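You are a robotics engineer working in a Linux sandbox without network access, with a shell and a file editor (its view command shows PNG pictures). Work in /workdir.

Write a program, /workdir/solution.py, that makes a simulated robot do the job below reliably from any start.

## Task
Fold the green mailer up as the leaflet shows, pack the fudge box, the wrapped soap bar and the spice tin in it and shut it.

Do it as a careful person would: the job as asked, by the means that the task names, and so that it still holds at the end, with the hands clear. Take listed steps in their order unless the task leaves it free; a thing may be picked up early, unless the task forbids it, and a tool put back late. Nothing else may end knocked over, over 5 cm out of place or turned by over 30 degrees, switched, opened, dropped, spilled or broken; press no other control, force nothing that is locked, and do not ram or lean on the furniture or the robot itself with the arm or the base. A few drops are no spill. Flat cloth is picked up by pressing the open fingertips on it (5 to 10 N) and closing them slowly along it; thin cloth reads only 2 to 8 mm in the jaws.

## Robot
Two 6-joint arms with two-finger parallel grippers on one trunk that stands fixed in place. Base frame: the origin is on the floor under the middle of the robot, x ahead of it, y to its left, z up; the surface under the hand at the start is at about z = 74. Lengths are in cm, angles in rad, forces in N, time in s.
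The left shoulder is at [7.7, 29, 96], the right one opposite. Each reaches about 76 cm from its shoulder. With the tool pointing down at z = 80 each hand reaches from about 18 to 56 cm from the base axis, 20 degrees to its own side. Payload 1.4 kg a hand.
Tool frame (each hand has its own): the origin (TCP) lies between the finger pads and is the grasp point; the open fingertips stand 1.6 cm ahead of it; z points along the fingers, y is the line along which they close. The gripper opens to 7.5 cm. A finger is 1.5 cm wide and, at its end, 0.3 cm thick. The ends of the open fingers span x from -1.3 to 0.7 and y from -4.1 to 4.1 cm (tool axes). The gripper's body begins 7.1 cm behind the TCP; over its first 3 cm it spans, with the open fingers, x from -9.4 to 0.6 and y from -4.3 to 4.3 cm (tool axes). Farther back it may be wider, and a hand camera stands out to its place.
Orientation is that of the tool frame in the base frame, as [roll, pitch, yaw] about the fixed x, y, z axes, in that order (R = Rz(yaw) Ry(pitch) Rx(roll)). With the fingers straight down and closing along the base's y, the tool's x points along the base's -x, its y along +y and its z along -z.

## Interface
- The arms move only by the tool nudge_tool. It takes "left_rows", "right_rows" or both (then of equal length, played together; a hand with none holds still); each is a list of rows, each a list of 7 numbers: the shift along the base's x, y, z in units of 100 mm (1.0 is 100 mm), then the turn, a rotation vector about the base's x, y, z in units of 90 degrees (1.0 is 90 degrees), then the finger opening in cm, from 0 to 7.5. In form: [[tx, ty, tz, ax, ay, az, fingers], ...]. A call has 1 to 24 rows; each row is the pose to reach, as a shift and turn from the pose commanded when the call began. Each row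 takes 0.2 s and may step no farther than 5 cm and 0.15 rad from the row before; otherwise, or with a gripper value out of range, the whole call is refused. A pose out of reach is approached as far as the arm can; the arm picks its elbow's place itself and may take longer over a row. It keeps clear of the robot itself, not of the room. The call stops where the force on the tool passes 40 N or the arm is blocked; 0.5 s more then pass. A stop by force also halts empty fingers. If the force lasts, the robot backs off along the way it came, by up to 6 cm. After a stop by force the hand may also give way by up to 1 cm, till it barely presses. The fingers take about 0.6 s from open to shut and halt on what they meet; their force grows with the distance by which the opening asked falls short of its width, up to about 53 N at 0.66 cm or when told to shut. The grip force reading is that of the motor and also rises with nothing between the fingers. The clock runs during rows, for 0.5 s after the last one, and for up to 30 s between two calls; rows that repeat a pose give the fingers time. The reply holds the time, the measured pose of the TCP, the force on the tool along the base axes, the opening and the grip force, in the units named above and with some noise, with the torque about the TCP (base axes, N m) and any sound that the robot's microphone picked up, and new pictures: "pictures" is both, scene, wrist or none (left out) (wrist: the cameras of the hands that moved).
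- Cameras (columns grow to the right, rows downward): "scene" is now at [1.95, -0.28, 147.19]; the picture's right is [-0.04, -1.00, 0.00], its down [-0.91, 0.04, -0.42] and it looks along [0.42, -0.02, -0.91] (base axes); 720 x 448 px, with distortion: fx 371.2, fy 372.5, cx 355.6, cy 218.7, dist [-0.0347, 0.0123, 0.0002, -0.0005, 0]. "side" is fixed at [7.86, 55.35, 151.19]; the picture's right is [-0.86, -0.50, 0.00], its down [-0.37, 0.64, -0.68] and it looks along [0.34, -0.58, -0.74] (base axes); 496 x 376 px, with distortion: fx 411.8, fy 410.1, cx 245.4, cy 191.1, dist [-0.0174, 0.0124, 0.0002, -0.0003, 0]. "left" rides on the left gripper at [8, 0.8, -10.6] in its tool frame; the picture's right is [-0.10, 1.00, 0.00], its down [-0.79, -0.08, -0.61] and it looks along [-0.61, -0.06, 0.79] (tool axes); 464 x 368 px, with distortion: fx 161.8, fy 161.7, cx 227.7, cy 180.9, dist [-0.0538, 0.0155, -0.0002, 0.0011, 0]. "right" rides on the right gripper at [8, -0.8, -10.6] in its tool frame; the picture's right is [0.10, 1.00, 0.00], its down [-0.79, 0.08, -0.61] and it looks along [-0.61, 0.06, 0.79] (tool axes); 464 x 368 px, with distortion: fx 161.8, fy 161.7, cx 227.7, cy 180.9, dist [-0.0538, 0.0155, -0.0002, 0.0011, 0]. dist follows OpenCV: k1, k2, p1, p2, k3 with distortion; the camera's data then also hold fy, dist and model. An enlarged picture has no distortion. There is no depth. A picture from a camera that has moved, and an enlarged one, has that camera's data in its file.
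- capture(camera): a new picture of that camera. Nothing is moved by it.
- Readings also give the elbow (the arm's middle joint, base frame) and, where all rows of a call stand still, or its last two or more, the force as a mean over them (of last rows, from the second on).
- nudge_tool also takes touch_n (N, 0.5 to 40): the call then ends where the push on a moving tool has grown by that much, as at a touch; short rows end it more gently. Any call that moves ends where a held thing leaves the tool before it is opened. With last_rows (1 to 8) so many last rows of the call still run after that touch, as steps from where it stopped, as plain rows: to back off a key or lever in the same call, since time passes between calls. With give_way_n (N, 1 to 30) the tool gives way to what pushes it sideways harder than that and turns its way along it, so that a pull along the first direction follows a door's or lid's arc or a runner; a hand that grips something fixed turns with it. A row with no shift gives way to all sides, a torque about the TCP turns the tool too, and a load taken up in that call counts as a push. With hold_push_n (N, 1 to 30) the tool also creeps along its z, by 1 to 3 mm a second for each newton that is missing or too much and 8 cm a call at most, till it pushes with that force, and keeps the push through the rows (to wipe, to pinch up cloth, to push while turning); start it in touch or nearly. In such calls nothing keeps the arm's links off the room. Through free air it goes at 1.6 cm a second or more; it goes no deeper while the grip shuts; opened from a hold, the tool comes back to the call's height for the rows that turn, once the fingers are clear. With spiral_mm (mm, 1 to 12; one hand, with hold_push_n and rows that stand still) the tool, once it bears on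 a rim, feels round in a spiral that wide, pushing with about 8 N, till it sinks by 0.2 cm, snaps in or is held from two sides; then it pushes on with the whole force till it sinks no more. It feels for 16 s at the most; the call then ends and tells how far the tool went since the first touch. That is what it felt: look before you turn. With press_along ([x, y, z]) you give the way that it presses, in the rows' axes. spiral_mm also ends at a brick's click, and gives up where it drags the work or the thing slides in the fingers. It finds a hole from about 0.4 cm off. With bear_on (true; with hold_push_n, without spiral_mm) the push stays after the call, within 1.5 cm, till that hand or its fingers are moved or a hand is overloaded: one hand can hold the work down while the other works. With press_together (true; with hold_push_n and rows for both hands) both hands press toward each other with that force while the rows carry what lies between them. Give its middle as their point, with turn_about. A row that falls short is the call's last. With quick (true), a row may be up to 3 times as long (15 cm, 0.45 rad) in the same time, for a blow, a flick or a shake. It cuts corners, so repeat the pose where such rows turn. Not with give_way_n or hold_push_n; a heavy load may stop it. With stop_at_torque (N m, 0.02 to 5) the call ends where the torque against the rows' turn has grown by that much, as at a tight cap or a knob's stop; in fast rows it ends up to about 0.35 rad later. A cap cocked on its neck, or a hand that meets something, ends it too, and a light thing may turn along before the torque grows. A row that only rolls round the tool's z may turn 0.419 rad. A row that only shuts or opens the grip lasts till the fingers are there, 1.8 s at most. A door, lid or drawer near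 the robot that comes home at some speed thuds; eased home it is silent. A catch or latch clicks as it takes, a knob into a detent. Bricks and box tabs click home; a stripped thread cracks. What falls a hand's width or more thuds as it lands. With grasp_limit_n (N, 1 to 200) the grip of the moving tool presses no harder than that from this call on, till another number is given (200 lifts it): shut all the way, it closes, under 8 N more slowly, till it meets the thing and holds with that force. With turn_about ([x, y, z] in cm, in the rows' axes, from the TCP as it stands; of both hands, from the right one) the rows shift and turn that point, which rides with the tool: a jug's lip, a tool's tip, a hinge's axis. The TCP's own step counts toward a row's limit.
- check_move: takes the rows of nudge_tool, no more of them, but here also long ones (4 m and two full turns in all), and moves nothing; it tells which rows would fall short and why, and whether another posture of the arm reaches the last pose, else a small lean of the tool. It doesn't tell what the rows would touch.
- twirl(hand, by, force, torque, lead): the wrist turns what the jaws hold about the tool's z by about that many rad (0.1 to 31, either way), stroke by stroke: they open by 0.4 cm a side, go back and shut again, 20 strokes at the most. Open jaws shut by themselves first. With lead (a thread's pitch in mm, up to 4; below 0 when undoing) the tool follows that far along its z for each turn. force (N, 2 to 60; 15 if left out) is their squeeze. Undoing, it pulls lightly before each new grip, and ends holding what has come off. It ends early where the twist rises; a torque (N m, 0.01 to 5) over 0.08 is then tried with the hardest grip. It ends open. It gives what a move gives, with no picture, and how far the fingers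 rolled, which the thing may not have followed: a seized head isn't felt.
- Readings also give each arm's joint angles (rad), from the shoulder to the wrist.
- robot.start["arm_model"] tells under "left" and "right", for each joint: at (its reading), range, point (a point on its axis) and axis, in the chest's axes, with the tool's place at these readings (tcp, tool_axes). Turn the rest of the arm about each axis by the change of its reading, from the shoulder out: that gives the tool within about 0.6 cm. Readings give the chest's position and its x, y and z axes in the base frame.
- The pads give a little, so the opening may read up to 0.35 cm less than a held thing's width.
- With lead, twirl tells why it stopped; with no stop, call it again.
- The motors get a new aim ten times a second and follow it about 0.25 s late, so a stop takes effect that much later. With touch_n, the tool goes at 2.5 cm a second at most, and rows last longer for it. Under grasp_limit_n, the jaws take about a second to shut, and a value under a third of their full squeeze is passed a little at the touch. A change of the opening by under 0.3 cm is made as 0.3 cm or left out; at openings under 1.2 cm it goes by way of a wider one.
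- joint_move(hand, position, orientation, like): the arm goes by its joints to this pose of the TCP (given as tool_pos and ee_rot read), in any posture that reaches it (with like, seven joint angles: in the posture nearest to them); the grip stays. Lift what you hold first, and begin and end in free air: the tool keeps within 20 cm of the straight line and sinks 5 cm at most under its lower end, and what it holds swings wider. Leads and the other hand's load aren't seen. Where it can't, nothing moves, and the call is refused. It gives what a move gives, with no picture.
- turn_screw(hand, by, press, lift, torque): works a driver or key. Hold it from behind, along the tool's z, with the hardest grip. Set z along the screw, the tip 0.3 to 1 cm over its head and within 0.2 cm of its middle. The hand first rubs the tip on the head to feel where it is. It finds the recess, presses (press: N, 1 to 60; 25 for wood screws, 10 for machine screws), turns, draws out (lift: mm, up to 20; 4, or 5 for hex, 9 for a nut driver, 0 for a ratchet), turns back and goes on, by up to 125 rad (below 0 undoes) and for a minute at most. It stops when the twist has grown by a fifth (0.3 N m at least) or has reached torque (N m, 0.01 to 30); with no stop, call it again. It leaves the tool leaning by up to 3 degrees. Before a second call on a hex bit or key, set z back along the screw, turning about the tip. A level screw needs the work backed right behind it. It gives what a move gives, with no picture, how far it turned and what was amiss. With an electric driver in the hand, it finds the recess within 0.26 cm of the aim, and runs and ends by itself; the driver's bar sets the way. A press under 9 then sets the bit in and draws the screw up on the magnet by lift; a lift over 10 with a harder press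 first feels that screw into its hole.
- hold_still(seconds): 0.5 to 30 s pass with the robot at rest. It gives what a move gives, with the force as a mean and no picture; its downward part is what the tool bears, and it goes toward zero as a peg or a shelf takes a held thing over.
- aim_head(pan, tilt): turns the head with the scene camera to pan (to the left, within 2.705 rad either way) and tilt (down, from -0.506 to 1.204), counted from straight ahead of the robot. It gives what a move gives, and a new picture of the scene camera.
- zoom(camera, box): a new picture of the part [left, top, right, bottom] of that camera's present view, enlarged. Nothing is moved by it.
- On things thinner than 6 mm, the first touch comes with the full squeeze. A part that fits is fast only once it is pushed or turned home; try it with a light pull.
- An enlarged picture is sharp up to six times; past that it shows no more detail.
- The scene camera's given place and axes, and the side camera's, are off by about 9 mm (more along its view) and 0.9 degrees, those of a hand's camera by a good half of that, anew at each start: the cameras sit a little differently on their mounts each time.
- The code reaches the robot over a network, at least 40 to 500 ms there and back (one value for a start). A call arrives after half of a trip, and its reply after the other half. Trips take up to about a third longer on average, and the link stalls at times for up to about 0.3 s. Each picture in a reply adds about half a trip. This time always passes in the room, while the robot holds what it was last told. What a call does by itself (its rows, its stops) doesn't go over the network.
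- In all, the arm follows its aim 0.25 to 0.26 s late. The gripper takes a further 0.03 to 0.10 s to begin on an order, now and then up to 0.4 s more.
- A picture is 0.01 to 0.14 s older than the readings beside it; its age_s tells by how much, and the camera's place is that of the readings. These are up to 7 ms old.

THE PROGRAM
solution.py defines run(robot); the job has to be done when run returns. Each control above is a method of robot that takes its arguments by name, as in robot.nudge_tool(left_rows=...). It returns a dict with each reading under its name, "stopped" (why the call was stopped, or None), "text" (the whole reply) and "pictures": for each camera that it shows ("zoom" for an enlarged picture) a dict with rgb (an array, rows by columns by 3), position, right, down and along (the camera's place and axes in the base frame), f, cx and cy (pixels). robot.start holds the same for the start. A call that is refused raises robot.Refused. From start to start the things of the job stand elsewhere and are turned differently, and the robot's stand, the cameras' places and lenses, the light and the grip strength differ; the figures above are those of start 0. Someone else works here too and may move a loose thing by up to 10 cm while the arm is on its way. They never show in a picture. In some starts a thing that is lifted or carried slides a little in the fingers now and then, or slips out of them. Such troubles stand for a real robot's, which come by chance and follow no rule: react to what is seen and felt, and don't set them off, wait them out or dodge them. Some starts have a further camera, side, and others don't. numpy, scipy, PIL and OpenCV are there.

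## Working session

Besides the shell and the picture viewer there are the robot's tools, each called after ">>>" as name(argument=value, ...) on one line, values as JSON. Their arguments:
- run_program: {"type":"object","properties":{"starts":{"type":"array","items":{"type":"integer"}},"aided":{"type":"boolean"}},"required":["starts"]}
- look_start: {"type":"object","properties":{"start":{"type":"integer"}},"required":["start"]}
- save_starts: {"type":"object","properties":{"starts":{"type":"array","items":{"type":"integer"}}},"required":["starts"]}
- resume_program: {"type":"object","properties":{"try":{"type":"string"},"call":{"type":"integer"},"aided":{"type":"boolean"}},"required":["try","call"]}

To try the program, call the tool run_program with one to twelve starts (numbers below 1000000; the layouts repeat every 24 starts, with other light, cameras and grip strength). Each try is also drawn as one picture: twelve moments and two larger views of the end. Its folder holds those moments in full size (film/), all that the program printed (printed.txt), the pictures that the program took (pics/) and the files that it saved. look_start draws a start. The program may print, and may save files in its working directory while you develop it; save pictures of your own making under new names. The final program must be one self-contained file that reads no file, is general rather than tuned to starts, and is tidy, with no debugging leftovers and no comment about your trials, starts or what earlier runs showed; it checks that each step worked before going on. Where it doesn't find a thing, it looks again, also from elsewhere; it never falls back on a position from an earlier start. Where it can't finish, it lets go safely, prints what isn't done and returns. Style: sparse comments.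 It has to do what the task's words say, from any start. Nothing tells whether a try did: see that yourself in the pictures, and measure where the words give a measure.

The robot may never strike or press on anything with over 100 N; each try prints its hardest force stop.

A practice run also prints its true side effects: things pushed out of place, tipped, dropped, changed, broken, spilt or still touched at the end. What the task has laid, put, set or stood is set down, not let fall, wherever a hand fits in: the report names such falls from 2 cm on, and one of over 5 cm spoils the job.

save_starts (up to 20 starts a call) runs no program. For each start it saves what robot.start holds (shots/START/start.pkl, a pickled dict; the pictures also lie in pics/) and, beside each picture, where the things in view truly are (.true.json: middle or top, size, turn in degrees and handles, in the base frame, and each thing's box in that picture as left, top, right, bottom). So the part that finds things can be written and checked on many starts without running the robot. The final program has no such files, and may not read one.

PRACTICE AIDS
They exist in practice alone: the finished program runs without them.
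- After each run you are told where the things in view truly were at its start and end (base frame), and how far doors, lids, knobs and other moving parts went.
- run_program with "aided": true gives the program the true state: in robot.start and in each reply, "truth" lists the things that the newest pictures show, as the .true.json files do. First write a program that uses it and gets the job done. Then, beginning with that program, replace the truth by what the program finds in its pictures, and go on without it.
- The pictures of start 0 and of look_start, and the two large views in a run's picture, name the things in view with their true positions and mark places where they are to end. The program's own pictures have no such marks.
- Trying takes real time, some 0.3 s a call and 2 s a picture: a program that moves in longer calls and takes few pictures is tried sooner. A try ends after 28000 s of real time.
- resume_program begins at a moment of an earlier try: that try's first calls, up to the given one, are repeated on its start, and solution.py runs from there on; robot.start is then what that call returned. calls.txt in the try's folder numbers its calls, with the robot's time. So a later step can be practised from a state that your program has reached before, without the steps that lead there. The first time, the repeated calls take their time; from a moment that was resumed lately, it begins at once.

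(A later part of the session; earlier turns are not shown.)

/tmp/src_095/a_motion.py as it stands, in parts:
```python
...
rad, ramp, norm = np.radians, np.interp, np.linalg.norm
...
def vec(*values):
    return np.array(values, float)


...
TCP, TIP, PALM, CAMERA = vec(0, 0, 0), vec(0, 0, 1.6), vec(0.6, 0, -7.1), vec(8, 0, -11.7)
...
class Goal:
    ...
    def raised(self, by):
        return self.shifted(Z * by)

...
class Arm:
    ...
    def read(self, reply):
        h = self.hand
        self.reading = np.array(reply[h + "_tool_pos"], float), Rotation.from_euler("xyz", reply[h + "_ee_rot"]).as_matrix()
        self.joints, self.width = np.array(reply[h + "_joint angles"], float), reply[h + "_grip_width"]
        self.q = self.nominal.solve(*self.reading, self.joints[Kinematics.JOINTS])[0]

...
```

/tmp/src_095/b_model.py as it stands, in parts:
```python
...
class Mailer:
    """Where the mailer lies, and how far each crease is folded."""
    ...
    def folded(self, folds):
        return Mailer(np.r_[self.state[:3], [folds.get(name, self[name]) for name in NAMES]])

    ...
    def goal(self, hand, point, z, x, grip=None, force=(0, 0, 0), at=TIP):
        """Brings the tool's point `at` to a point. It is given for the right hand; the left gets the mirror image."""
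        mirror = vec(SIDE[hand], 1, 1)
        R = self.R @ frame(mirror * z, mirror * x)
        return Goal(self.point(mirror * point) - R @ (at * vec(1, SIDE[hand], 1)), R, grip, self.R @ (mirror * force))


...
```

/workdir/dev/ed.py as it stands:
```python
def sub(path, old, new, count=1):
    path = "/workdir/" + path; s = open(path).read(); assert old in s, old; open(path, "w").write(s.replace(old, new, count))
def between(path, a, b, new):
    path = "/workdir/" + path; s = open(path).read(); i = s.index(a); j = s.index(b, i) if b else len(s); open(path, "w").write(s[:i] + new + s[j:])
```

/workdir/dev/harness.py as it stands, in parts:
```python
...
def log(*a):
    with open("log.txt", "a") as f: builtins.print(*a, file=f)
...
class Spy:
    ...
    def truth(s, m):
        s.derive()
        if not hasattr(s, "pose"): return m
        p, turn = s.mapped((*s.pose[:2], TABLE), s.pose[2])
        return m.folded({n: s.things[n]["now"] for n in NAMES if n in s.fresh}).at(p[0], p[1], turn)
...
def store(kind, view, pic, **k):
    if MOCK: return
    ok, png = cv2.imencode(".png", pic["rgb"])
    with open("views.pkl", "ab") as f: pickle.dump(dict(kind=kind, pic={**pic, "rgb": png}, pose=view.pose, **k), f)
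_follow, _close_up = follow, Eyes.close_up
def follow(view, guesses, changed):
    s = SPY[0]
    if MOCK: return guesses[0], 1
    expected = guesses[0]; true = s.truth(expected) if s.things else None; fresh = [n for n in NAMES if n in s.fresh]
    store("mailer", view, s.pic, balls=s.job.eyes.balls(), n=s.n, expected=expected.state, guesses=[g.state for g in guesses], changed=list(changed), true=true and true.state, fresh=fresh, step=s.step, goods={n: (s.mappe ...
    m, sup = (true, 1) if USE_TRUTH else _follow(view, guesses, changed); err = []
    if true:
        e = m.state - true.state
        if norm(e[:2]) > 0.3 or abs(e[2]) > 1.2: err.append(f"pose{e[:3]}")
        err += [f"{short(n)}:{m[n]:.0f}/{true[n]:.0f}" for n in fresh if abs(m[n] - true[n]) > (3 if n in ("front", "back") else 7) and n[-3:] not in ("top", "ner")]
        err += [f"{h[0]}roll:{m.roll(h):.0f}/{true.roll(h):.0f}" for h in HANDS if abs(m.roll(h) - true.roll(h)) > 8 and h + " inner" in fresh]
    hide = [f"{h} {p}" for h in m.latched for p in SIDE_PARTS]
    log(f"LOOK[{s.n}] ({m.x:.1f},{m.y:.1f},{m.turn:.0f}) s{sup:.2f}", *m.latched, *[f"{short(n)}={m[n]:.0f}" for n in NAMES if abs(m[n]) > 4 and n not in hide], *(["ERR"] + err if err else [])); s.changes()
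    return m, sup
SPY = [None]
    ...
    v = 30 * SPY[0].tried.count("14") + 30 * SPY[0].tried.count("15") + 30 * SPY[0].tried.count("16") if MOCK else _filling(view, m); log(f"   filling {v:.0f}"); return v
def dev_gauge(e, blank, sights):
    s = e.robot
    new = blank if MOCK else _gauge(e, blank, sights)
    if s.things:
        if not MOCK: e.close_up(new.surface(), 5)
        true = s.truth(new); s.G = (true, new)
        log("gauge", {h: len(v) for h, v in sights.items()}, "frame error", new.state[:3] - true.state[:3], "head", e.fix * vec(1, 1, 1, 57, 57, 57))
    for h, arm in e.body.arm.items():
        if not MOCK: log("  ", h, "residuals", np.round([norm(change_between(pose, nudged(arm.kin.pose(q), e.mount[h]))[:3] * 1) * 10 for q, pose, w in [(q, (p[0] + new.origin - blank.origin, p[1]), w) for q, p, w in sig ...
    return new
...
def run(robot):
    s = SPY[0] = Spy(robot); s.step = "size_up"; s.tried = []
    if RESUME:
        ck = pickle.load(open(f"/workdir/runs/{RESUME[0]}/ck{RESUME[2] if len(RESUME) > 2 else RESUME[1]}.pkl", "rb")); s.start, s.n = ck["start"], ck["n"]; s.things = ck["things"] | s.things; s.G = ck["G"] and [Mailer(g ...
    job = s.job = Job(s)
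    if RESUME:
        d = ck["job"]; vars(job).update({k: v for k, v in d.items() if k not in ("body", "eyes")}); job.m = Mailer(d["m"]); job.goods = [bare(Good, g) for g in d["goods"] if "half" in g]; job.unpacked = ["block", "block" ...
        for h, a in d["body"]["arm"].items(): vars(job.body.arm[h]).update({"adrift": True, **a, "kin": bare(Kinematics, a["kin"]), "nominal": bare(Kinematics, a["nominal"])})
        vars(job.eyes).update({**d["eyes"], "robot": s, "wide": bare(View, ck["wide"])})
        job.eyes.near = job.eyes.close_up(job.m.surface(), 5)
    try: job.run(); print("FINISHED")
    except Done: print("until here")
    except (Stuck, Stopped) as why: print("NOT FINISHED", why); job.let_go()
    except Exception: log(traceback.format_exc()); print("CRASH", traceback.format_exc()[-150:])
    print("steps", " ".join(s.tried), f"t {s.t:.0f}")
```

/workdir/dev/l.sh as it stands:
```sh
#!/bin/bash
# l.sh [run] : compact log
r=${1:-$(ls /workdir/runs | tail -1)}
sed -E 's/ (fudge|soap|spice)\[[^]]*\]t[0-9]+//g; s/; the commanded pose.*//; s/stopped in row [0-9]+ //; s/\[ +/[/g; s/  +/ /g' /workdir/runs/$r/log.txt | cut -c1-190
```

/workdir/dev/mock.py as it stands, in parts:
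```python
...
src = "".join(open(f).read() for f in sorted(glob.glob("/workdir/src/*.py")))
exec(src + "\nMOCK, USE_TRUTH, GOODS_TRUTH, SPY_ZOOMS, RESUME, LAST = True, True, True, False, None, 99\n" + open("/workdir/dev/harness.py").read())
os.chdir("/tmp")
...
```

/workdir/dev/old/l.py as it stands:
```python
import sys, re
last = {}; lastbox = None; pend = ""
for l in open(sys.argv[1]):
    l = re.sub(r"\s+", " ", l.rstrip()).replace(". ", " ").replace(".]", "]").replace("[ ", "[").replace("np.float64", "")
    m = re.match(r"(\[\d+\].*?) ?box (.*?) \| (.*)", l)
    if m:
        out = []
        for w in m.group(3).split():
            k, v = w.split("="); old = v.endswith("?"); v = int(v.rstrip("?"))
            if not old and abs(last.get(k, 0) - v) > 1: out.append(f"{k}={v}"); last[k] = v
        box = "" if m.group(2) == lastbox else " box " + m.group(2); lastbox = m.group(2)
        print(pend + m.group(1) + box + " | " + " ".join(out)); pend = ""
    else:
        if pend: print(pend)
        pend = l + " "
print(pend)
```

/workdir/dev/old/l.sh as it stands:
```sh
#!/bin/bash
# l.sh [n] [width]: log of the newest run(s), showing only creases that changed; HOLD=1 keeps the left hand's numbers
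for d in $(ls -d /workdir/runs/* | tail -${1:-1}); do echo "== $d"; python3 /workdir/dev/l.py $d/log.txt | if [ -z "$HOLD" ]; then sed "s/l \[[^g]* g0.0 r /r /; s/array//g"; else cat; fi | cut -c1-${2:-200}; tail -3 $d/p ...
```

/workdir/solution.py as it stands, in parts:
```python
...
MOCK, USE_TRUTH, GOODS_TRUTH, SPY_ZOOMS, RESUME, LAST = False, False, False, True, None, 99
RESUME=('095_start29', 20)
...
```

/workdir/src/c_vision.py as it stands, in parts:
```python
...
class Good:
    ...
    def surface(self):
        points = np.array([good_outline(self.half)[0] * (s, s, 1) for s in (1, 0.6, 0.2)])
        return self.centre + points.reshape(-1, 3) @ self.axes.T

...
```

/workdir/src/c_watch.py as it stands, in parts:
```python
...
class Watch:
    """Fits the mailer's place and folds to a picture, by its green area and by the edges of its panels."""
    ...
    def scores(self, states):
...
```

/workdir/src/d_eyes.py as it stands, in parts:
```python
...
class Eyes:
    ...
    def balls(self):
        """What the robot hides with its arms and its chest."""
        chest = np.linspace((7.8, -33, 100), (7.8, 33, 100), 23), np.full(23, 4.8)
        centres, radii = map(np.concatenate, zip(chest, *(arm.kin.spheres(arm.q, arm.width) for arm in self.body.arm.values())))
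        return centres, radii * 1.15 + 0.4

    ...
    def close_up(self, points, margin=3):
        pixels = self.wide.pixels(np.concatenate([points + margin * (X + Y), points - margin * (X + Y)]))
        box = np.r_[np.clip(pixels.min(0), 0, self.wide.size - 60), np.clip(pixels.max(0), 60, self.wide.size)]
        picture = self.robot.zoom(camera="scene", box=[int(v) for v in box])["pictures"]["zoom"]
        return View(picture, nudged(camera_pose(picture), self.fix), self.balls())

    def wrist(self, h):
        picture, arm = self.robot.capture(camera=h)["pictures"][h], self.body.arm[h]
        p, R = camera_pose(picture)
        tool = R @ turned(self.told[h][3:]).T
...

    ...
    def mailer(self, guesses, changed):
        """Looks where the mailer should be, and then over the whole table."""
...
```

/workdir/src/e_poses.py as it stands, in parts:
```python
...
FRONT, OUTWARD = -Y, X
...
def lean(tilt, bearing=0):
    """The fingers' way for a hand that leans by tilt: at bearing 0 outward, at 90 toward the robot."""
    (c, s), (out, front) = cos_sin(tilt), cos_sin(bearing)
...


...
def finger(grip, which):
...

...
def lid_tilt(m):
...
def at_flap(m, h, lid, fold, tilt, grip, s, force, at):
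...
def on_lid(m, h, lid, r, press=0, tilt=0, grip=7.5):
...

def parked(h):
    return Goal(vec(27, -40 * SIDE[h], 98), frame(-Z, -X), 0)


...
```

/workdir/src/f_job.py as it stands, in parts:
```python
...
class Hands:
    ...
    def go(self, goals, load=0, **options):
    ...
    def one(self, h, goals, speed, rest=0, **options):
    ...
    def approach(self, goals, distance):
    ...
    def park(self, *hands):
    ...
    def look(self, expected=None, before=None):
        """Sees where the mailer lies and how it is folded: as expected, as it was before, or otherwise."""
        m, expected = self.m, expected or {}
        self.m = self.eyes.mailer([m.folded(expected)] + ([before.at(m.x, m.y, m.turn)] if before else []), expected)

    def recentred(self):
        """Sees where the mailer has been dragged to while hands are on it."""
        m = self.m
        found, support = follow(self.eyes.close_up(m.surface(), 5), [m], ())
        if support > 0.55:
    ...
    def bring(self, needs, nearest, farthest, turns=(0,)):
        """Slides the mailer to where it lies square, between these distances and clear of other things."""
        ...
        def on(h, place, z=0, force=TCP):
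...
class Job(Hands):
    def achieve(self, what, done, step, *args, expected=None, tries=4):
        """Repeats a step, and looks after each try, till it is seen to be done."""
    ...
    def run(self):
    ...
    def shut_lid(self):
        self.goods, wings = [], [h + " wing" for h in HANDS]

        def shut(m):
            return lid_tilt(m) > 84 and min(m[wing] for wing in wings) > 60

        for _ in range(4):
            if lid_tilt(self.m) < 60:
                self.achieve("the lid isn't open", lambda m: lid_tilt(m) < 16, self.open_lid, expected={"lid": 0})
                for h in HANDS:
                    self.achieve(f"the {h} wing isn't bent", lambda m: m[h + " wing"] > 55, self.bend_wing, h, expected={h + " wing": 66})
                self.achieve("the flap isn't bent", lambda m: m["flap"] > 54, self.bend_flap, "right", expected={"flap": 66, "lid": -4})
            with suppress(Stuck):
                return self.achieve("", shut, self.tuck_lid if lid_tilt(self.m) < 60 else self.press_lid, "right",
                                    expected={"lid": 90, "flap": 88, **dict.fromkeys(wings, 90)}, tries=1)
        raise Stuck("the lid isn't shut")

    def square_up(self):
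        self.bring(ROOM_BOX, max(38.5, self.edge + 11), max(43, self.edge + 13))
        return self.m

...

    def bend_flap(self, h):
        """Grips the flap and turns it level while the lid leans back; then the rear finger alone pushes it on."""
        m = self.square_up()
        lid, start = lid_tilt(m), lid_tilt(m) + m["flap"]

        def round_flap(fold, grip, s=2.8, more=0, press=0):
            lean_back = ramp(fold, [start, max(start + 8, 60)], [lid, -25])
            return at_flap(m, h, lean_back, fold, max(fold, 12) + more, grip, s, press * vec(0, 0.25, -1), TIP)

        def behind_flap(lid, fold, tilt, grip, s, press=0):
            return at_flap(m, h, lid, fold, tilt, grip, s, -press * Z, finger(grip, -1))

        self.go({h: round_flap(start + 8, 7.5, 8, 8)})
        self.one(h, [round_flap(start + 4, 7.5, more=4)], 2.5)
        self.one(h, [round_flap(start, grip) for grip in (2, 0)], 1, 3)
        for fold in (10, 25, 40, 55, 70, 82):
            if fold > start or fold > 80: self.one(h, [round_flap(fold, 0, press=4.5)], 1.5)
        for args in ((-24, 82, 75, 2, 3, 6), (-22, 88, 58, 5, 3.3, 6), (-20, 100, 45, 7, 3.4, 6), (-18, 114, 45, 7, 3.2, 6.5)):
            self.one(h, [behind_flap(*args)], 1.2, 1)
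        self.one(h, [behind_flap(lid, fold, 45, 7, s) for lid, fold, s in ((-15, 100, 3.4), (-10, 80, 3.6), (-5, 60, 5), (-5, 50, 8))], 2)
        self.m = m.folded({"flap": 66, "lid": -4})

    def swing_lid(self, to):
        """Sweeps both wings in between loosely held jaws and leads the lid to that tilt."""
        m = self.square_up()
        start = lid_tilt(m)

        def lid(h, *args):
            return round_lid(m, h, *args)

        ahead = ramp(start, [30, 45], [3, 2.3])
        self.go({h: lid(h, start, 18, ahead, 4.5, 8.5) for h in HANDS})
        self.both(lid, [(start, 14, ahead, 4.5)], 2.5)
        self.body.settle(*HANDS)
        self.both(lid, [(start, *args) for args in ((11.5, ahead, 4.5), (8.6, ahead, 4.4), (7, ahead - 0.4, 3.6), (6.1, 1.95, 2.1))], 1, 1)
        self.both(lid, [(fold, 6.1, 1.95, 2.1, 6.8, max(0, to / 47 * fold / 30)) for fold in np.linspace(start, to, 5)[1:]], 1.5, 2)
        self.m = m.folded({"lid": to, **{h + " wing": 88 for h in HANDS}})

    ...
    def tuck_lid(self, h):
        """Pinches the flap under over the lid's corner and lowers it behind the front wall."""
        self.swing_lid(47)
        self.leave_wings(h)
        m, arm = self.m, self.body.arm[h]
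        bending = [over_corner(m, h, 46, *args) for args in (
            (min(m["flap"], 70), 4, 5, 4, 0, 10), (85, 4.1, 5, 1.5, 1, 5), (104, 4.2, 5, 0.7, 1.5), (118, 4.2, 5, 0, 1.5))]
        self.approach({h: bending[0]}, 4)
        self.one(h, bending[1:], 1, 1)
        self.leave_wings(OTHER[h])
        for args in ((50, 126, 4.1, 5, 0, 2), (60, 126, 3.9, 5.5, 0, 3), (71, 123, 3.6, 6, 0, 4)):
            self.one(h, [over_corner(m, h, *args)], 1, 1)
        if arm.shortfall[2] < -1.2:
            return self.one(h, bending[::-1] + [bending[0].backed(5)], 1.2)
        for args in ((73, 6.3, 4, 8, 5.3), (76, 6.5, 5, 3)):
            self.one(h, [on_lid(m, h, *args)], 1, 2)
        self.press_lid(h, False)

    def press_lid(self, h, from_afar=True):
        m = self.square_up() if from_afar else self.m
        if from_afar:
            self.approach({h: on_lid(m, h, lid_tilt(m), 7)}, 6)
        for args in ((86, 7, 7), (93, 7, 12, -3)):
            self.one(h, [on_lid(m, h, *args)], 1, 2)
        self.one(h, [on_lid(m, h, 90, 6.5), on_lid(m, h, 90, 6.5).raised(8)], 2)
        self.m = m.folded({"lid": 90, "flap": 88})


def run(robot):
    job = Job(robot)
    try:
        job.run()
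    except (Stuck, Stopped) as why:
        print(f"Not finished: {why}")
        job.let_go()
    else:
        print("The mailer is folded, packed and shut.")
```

View /workdir/pics/m.png

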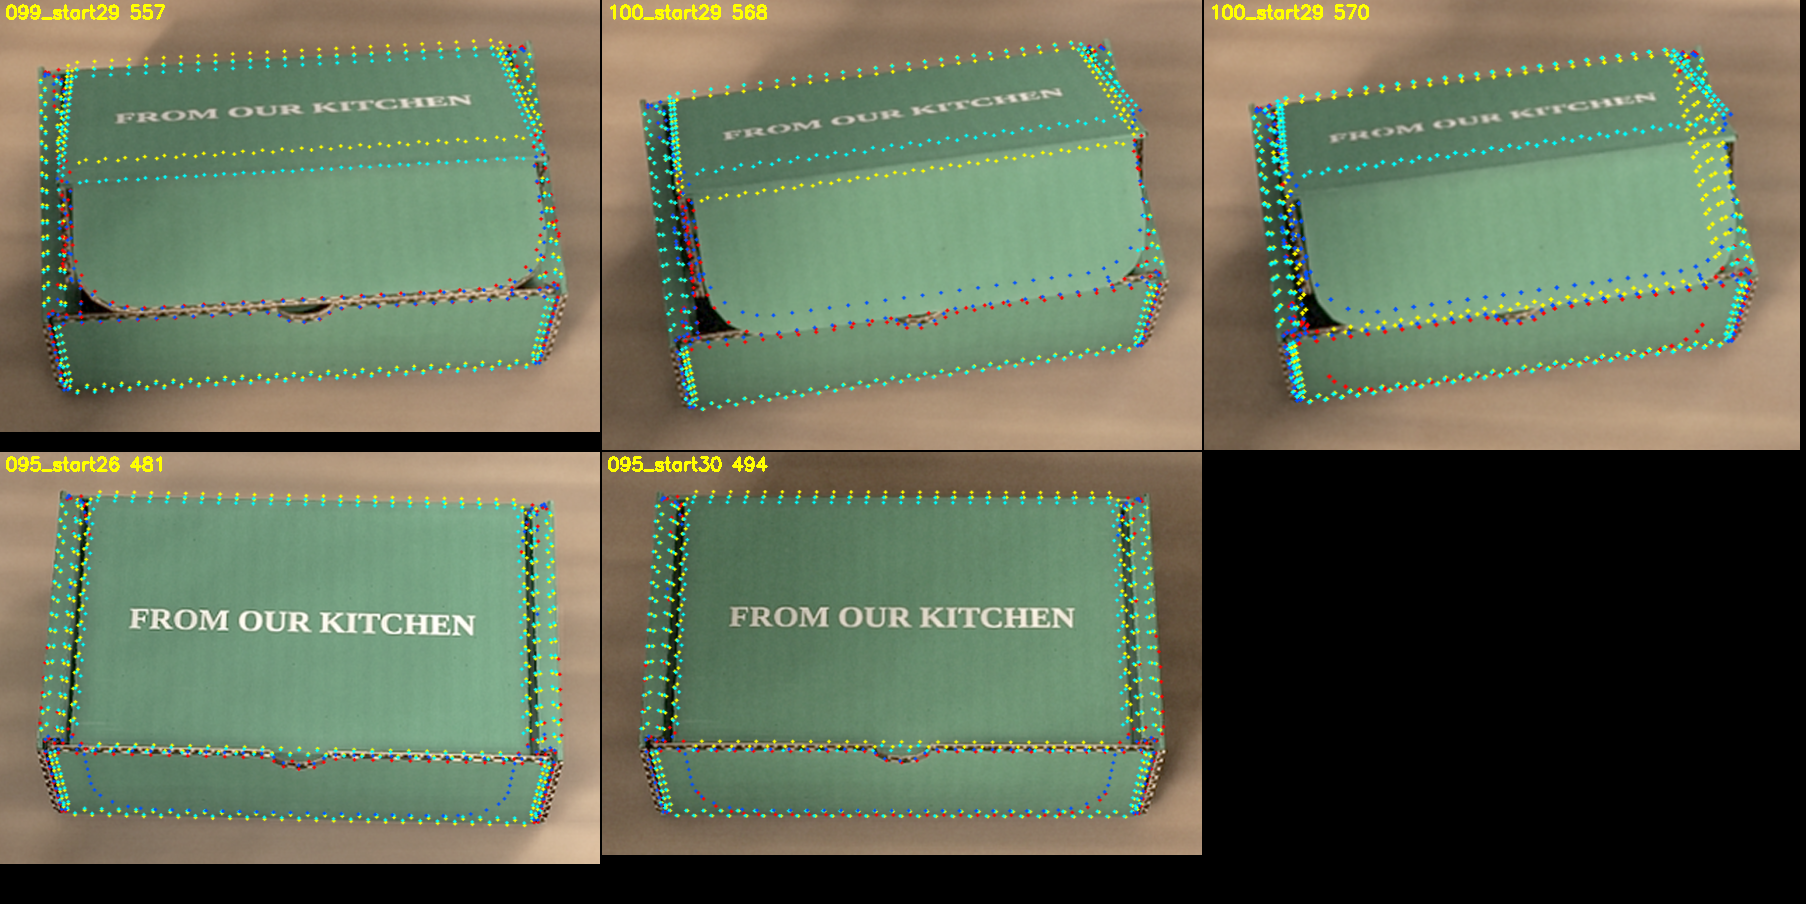

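```bash
cd /workdir && python3 - <<'EOF'
exec(open("dev/ed.py").read())
J = "src/f_job.py"
between(J, "    def bend_flap(self, h):", "    def swing_lid(", '''    def bend_flap(self, h):
        """Grips the flap and turns it level while the box rocks back; then the rear finger alone pushes it on."""
        m = self.square_up()
        lid, start = lid_tilt(m), lid_tilt(m) + m["flap"]

        def round_flap(fold, grip, s=2.9, more=0, press=0):
            lean_back = ramp(fold, [start, max(start + 8, 60)], [lid, -25])
            return at_flap(m, h, lean_back, fold, max(fold, 12) + more, grip, s, press * vec(0, 0.25, -1), TIP)

        def behind_flap(lean_back, fold, tilt, grip, s, press=0):
            return at_flap(m, h, lean_back, fold, tilt, grip, s, -press * Z, finger(grip, -1))

        self.go({h: round_flap(start + 8, 7.5, 8, 8)})
        self.one(h, [round_flap(start + 4, 7.5, more=4)], 2.5)
        self.one(h, [round_flap(start, grip) for grip in (2, 0)], 1, 3)
        self.one(h, [round_flap(fold, 0, press=4.5) for fold in (10, 25, 40, 55, 70, 82) if fold > start or fold > 80], 1.5)
        for args in ((-24, 82, 75, 2, 2.9, 6), (-24, 90, 58, 5, 2.9, 6), (-24, 101, 45, 7, 2.9, 6.5), (-24, 112, 45, 7, 2.9, 7)):
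            self.one(h, [behind_flap(*args)], 1.2, 1)
        for args in ((-18, 98, 45, 7, 3), (-10, 76, 45, 7, 3.2), (-5, 58, 45, 7, 5), (-5, 50, 45, 7, 8)):
            self.one(h, [behind_flap(*args)], 1.5)
        self.m = m.folded({"flap": 66})

''')
sub(J, '''expected={"flap": 66, "lid": -4})''', '''expected={"flap": 66})''')
sub(J, '''        for args in ((73, 6.3, 4, 8, 5.3), (76, 6.5, 5, 3)):
''', '''        for args in ((78, 6.3, 6, 12, 4.9), (82, 6.5, 7, 3)):
''')
between(J, "    def press_lid(", "def run(robot)", '''    def press_lid(self, h, from_afar=True):
        m = self.m
        if from_afar:
            self.approach({h: on_lid(m, h, lid_tilt(m), 7)}, 6)
        for args in ((88, 7, 8), (93, 7, 12, -3)):
            self.one(h, [on_lid(m, h, *args)], 1, 2)
        self.one(h, [on_lid(m, h, 90, 6.5), on_lid(m, h, 90, 6.5).raised(8)], 2)
        self.m = m.folded({"lid": 90, "flap": 88})


''')
sub(J, '''    def square_up(self):
        self.bring(''', '''    def square_up(self):
        if lid_tilt(self.m) < 20:
            self.bring(''')
between(J, "        for _ in range(4):\n            if lid_tilt(self.m) < 60", "                self.achieve(\"the lid isn't open\"", '''        for _ in range(5):
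            if lid_tilt(self.m) < 60 and (self.m["flap"] < 50 or min(self.m[wing] for wing in wings) < 55):
''')
sub(J, '''if before else []), expected)
''', '''if before else []), expected)
        if self.m.latched and lid_tilt(self.m) > 35 and not self.unpacked:
            self.go({"right": beside_box(self.m, "right")})
            self.m = lid_from_side(self.eyes.wrist("right"), self.m)
            self.park("right")
''')
sub("src/e_poses.py", '''def parked(h):''', '''def beside_box(m, h):
    return m.goal(h, (16, 0, 19), lean(55), OUTWARD, 0)


def parked(h):''')
sub("src/c_watch.py", '''def follow(view''', '''def lid_from_side(view, mailer):
    """From the head, a lid ajar looks much like a shut one; from the side it doesn't."""
    states = np.array([mailer.folded({"lid": lid, "flap": flap}).state for lid in range(10, 93, 2) for flap in range(25, 125, 9)])
    return Mailer(states[np.argmax(Watch(view, mailer, ("lid", "flap")).scores(states))])


def follow(view''')
H = "dev/harness.py"
sub(H, '''def dev_gauge(''', '''_side = lid_from_side
def lid_from_side(view, m):
    if MOCK: return m
    s = SPY[0]; new = _side(view, m); t = s.truth(m); log(f"SIDE lid {new['lid']:.0f}/{t['lid']:.0f} flap {new['flap']:.0f}/{t['flap']:.0f}")
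    store("side", view, s.pic, balls=s.job.eyes.balls(), n=s.n, expected=m.state, true=t.state, changed=["lid", "flap"]); return new
def dev_gauge(''')
sub(H, '''        job.eyes.near = job.eyes.close_up(job.m.surface(), 5)
''', '''        job.eyes.near = job.eyes.close_up(job.m.surface(), 5)
        if RESUME[1] > 16: Job.pack_goods = lambda job: (setattr(s, "k", 16), job.unpacked.clear())
''')
EOF
sed -n '/def shut_lid/,/def bend_wing/p' src/f_job.py; dev/mk.sh "RESUME=('095_start29', 20)"; python3 dev/mock.py 7 | grep -v "arms gap"
```

```text
    def shut_lid(self):
        self.goods, wings = [], [h + " wing" for h in HANDS]

        def shut(m):
            return lid_tilt(m) > 84 and min(m[wing] for wing in wings) > 60

        for _ in range(5):
            if lid_tilt(self.m) < 60 and (self.m["flap"] < 50 or min(self.m[wing] for wing in wings) < 55):
                self.achieve("the lid isn't open", lambda m: lid_tilt(m) < 16, self.open_lid, expected={"lid": 0})
                for h in HANDS:
                    self.achieve(f"the {h} wing isn't bent", lambda m: m[h + " wing"] > 55, self.bend_wing, h, expected={h + " wing": 66})
                self.achieve("the flap isn't bent", lambda m: m["flap"] > 54, self.bend_flap, "right", expected={"flap": 66})
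            with suppress(Stuck):
                return self.achieve("", shut, self.tuck_lid if lid_tilt(self.m) < 60 else self.press_lid, "right",
                                    expected={"lid": 90, "flap": 88, **dict.fromkeys(wings, 90)}, tries=1)
        raise Stuck("the lid isn't shut")

    def square_up(self):
        if lid_tilt(self.m) < 20:
            self.bring(ROOM_BOX, max(38.5, self.edge + 11), max(43, self.edge + 13))
        return self.m

    def bend_wing(self, hand):
layout 7
FINISHED
steps 1 2 3 4 5 6 7 8 9 11 13 14 15 16 18 19 20 21 t 833
   13 roll_side: right keepout 0.0
   cpu 24
```

>>> resume_program(try="095_start29", call=525, aided=true)

```text
start 29: the program ran to its end; ended at 1328 s after 42 calls; force stops 0; side effects: gift box lid is still touched; gift box flap is still touched; picture: runs/101_start29/film.png
truly, at the start (base frame, cm): green mailer middle [46.4, -3.9, 74.1], turned -71.0 degrees; fudge box middle [41.4, -41.9, 75.0], turned -70.0 degrees; green mailer inside top [46.7, -3.7, 74.3], turned -71.0 degrees; wrapped soap bar middle [53.0, -41.6, 75.0], turned -89.0 degrees; spice tin middle [50.2, 20.1, 75.0], turned -77.0 degrees; green mailer left front ear middle [34.4, 4.7, 74.1], turned to -0.0 degrees (shut 90.0, open 0.0); green mailer left wall top middle [41.1, 11.5, 74.1], turned to 0.0 degrees (shut 90.0, open 0.0); green mailer left outer wall middle [42.2, 8.3, 74.1], turned to -0.0 degrees (shut 90.0, open 0.0); green mailer left inner wall middle [40.0, 14.7, 74.1], turned to 0.0 degrees (shut 90.0, open 0.0); green mailer right front ear middle [42.2, -18.0, 74.1], turned to -0.0 degrees (shut 90.0, open 0.0); green mailer front wall middle [38.2, -6.7, 74.1], turned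 to 0.0 degrees (shut 90.0, open 0.0); green mailer left back ear middle [50.6, 10.3, 74.1], turned to 0.0 degrees (shut 90.0, open 0.0); green mailer right inner wall middle [52.7, -22.4, 74.1], turned to 0.0 degrees (shut 90.0, open 0.0); green mailer right wall top middle [51.7, -19.3, 74.1], turned to 0.0 degrees (shut 90.0, open 0.0); green mailer right outer wall middle [50.6, -16.1, 74.1], turned to -0.0 degrees (shut 90.0, open 0.0); green mailer back wall middle [54.6, -1.0, 74.1], turned to -0.0 degrees (shut 90.0, open 0.0)
truly, at the end (base frame, cm): green mailer middle [29.4, -37.8, 79.0], turned -178.0 degrees; fudge box middle [24.4, -38.2, 81.0], turned -86.0 degrees; green mailer inside top [29.4, -38.1, 79.2], turned -178.0 degrees; wrapped soap bar middle [34.8, -37.6, 79.3], turned -85.0 degrees; spice tin middle [30.0, -37.8, 80.1], turned -134.0 degrees; green mailer tuck flap middle [32.2, -39.8, 96.2], turned to 102.8 degrees (shut 90.0, open 0.0); green mailer right lid wing middle [22.6, -40.5, 92.8], turned to 84.2 degrees (shut 90.0, open 0.0); green mailer lid middle [31.5, -42.4, 91.3], turned to -10.7 degrees (shut 90.0, open 0.0); green mailer right wall top middle [20.9, -37.0, 86.4], turned to 78.8 degrees (shut 90.0, open 0.0); green mailer left lid wing middle [40.2, -39.8, 90.1], turned to 86.1 degrees (shut 90.0, open 0.0); green mailer back wall middle [30.2, -42.8, 82.9], turned to 89.0 degrees (shut 90.0, open 0.0); green mailer right inner wall middle [20.8, -37.5, 83.5], turned to 100.4 degrees (shut 90.0, open 0.0); green mailer right outer wall middle [20.1, -37.6, 83.5], turned to 89.6 degrees (shut 90.0, open 0.0); green mailer front wall middle [29.4, -31.6, 80.9], turned to 89.6 degrees (shut 90.0, open 0.0); green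 mailer left wall top middle [39.7, -36.3, 83.4], turned to 88.8 degrees (shut 90.0, open 0.0); green mailer left back ear middle [39.4, -40.0, 80.9], turned to 89.5 degrees (shut 90.0, open 0.0)
truly, parts that move: green mailer left front ear turns from 90 (shut) to 0 (open) degrees: -0 at the start, -0 to -0 on the way, -0 at the end; green mailer left wall top turns from 90 (shut) to 0 (open) degrees: 0 at the start, 0 to 89.7 on the way, 88.8 at the end; green mailer left outer wall turns from 90 (shut) to 0 (open) degrees: -0 at the start, -0 to 89.6 on the way, 89.5 at the end; green mailer left inner wall turns from 90 (shut) to 0 (open) degrees: 0 at the start, 0 to 90.5 on the way, 90.5 at the end; green mailer right front ear turns from 90 (shut) to 0 (open) degrees: -0 at the start, -0 to 89.5 on the way, 89.5 at the end; green mailer front wall turns from 90 (shut) to 0 (open) degrees: 0 at the start, 0 to 89.6 on the way, 89.6 at the end; green mailer left back ear turns from 90 (shut) to 0 (open) degrees: 0 at the start, 0 to 89.5 on the way, 89.5 at the end; green mailer right inner wall turns from 90 (shut) to 0 (open) degrees: 0 at the start, 0 to 100.4 on the way, 100.4 at the end
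FINISHED
steps 20 21 t 1327
```

```bash
cd /workdir && dev/l.sh | grep -v filling | cut -c1-170
```

```text
== 20 bend_flap ('right',) call 526 t 1214
 [527] r[2.9 5.3 25.3] d[0.1 -0.2 -0.1] g7.5 | box(40.0,-1.8,-0) front=89 back=90 LT=90 LI=90 LW=69 RO=90 RT=80 RI=99 RW=69 hinge[5.5 17.2] rear[8.8 26.6] front[1.8 24. ]
 [528] r[3. 5.5 20.1] d[-0. 0.2 0.1] g7.5 | hinge[5.5 17.2] rear[9.1 21.1] front[1.9 19.1]
 [529] r[2.8 5.2 20.2] d[0.2 0.3 0. ] g0.2 | box(41.1,-1.9,-0) lid=5 flap=5 hinge[5.5 17.2] rear[5.3 20.2] front[5.1 20.2]
 [530] r[2.8 7.5 17.1] d[0.2 -0. -0.3] g0.2 | base=12 lid=1 flap=94 hinge[10.3 16.8] rear[7.5 17.2] front[7.5 17. ]
 [531] r[2.7 7. 15.8] d[0.3 0. 0.2] g2.0 | flap=107 hinge[9.9 16.9] rear[7.3 16.7] front[6.7 14.8]
 [532] r[2.8 5.8 14.2] d[0.2 0.2 0.2] g5.1 | base=7 lid=-2 flap=117 hinge[9.6 17. ] rear[7.1 16.3] front[4.4 12. ]
 [533] r[2.9 4.5 13.3] d[0.1 0.3 0.2] g7.0 | flap=132 hinge[9.2 17. ] rear[7. 15.7] front[2. 10.8]
 [534] r[3. 3.8 11. ] d[0. 1.1 1.9] g7.0 | flap=148 hinge[9.9 16.9] rear[6.4 13.3] front[1.2 8.7]
 [535] r[3.6 3. 13.5] d[-0.6 0.6 0.5] g7.0 | box(42.3,-2.5,6) base=0 flap=74 hinge[8.7 17.2] rear[5.5 15.9] front[0.4 11.1]
 [536] r[3. 2. 15.5] d[-0. 0. 0.1] g7.0 | flap=68 hinge[8.5 17.2] rear[4.5 18. ] front[-0.5 13. ]
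 [537] r[3. 0.1 17.4] d[0. -0.1 0.1] g7.0 | hinge[8.4 17.2] rear[2.6 19.9] front[-2.4 14.9]
 [538] r[3.1 -1.7 19.9] d[-0.1 -0.1 0.1] g7.0 | hinge[8.4 17.2] rear[0.7 22.4] front[-4.2 17.5]
 [539] | LO=90 hinge[8.4 17.2] rear[-12.6 22.4] front[-12.6 22.4]
LOOK[540] (42.4,-2.6,6) s0.81 left right front=88 back=88 flap=68 LW=70 RW=69
== 21 tuck_lid ('right',) call 540 t 1245
 [541] l[18. 5.4 14.7] d[-0. -0.2 0. ] g4.6 r[18.1 5.4 14.8] d[-0. -0.1 -0.1] g4.5 | hinge[6.1 17.2] rear[3.1 14.8] front[7.7 14.7]
 [542] l[13.8 4.8 13.1] d[0.2 0.4 -0. ] g4.6 r[13.8 4.6 12.3] d[0.2 0.5 0.7] g4.5 | hinge[6.1 17.2] rear[2.3 12.5] front[6.9 12.2]
 [543] l[13.9 5.3 13. ] d[0.1 -0.2 0.1] g4.6 r[14.1 5.7 13. ] d[-0.1 -0.5 0.1] g4.5 | hinge[6.1 17.2] rear[3.4 13. ] front[7.9 12.9]
 [544] l[13.9 5. 13. ] d[0.1 0.1 0.1] g4.6 r[14. 5.1 13.4] d[0. 0. -0.3] g4.5 | hinge[6.1 17.2] rear[2.8 13.5] front[7.4 13.4]
 [545] l[6.9 4.5 12.7] d[-0.7 -0.4 0.2] g2.2 r[6.9 5.3 13.3] d[-0.8 -0.4 -0.2] g2.1 | box(42.5,-2.7,8) LW=134 RW=143 hinge[5.9 17.2] rear[4.3 13.3] front[6.4 13.3]
 [546] l[6.5 -0.1 9.6] d[-0.4 0.2 0.6] g1.9 r[6.5 0.1 10.1] d[-0.4 0. 0.1] g2.1 | box(41.9,-2.8,8) lid=44 LW=144 RW=147 hinge[-2.7 14. ] rear[-0.7 9.3] front[0.8 10.8]
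 [547] r[18. -0. 11.6] d[-0. -0.3 -0.1] g3.6 | RW=88 hinge[-2.4 14.3] rear[-1.3 10.3] front[1.2 12.9]
 [549] r[3.7 -3.1 16.9] d[0.4 0.1 -0. ] g7.5 | hinge[-2.4 14.3] rear[0.6 17.6] front[-6.8 16.3]
 [550] r[3.3 -2.6 12.9] d[-0.3 0.3 0.2] g7.5 | flap=76 hinge[-2.4 14.2] rear[1.1 13.5] front[-6.3 12.3]
 [551] r[2.9 -1.2 10.3] d[0.1 0.4 -0.4] g5.8 | flap=113 hinge[-2.6 14. ] rear[1.7 10.3] front[-4. 10.4]
 [552] l[17.9 -0.4 11.4] d[0.1 0. 0.2] g3.6 | lid=37 flap=123 LW=87 hinge[-1.9 14.8] rear[2.2 10.3] front[-3.4 10.3]
 [553] r[2.6 -0.5 9.8] d[0.4 -0.1 -0.4] g5.0 | box(41.5,-2.7,8) flap=133 hinge[-2.5 14.6] rear[2. 10.] front[-3. 9.6]
 [554] r[2.8 -1. 8.7] d[0.2 -0.4 -0.2] g5.0 | box(41.2,-2.8,7) lid=46 flap=136 hinge[-3.6 13.7] rear[1.4 9.4] front[-3.3 8. ]
 [555] r[2.8 -1.1 8. ] d[0.2 -0.9 -0.7] g4.5 | box(40.9,-2.8,6) lid=49 flap=140 hinge[-4.4 13.2] rear[0.9 9.1] front[-3.1 6.9]
 [556] r[2.9 -1. 8.1] d[0.1 -1.9 -0.9] g4.9 | lid=44 hinge[-3.8 14. ] rear[1.4 8.8] front[-3.4 7.4]
 [557] r[2.8 -1.7 8. ] d[0.2 -2.8 -0.9] g7.5 | lid=37 flap=111 hinge[-2.8 14.8] rear[2. 8.6] front[-5.4 7.4]
 [558] r[2.7 -1.6 7.8] d[0.3 -3.5 -1.1] g7.5 | flap=114 hinge[-2.8 14.9] rear[2.2 8.3] front[-5.3 7.2]
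 [559] r[2.6 -1. 7. ] d[0.4 -4.1 -0.7] g7.5 | flap=122 hinge[-3. 14.7] rear[2.8 7.4] front[-4.7 6.5]
 [560] r[3.3 -4.1 14.5] d[-0.3 -0.5 -0.1] g7.5 | box(38.4,-4.8,2) lid=20 flap=80 RW=84 hinge[-2.2 16.6] rear[-0.3 14.6] front[-7.8 14.4]
 [561] | box(29.3,-36.9,-87) base=-5 lid=-6 flap=103 hinge[-14. 22.8] rear[-19.6 22.1] front[-19.1 22.1]
LOOK[562] (12.4,-11.3,6) s0.00 left right front=88 back=88 lid=90 flap=88 LW=90 RW=90 ERR pose[-17. 25.6 93.1] lid:90/-6 flap:88/103
LOOK[564] (39.2,-50.5,85) s0.29 left right front=88 back=88 lid=74 flap=91 LW=94 RW=40 ERR pose[10. -13.3 172. ] base:0/-7 lid:74/-8 flap:91/103 LW:94/86 RW:40/84
LOOK[566] (38.9,-51.4,82) s0.05 left right front=88 back=88 lid=76 flap=88 RW=92 ERR pose[9.6 -14.1 169.6] base:0/-9 lid:76/-9 flap:88/103 LW:0/86 RW:92/84
PRINT FINISHED
PRINT steps 20 21 t 1327
```

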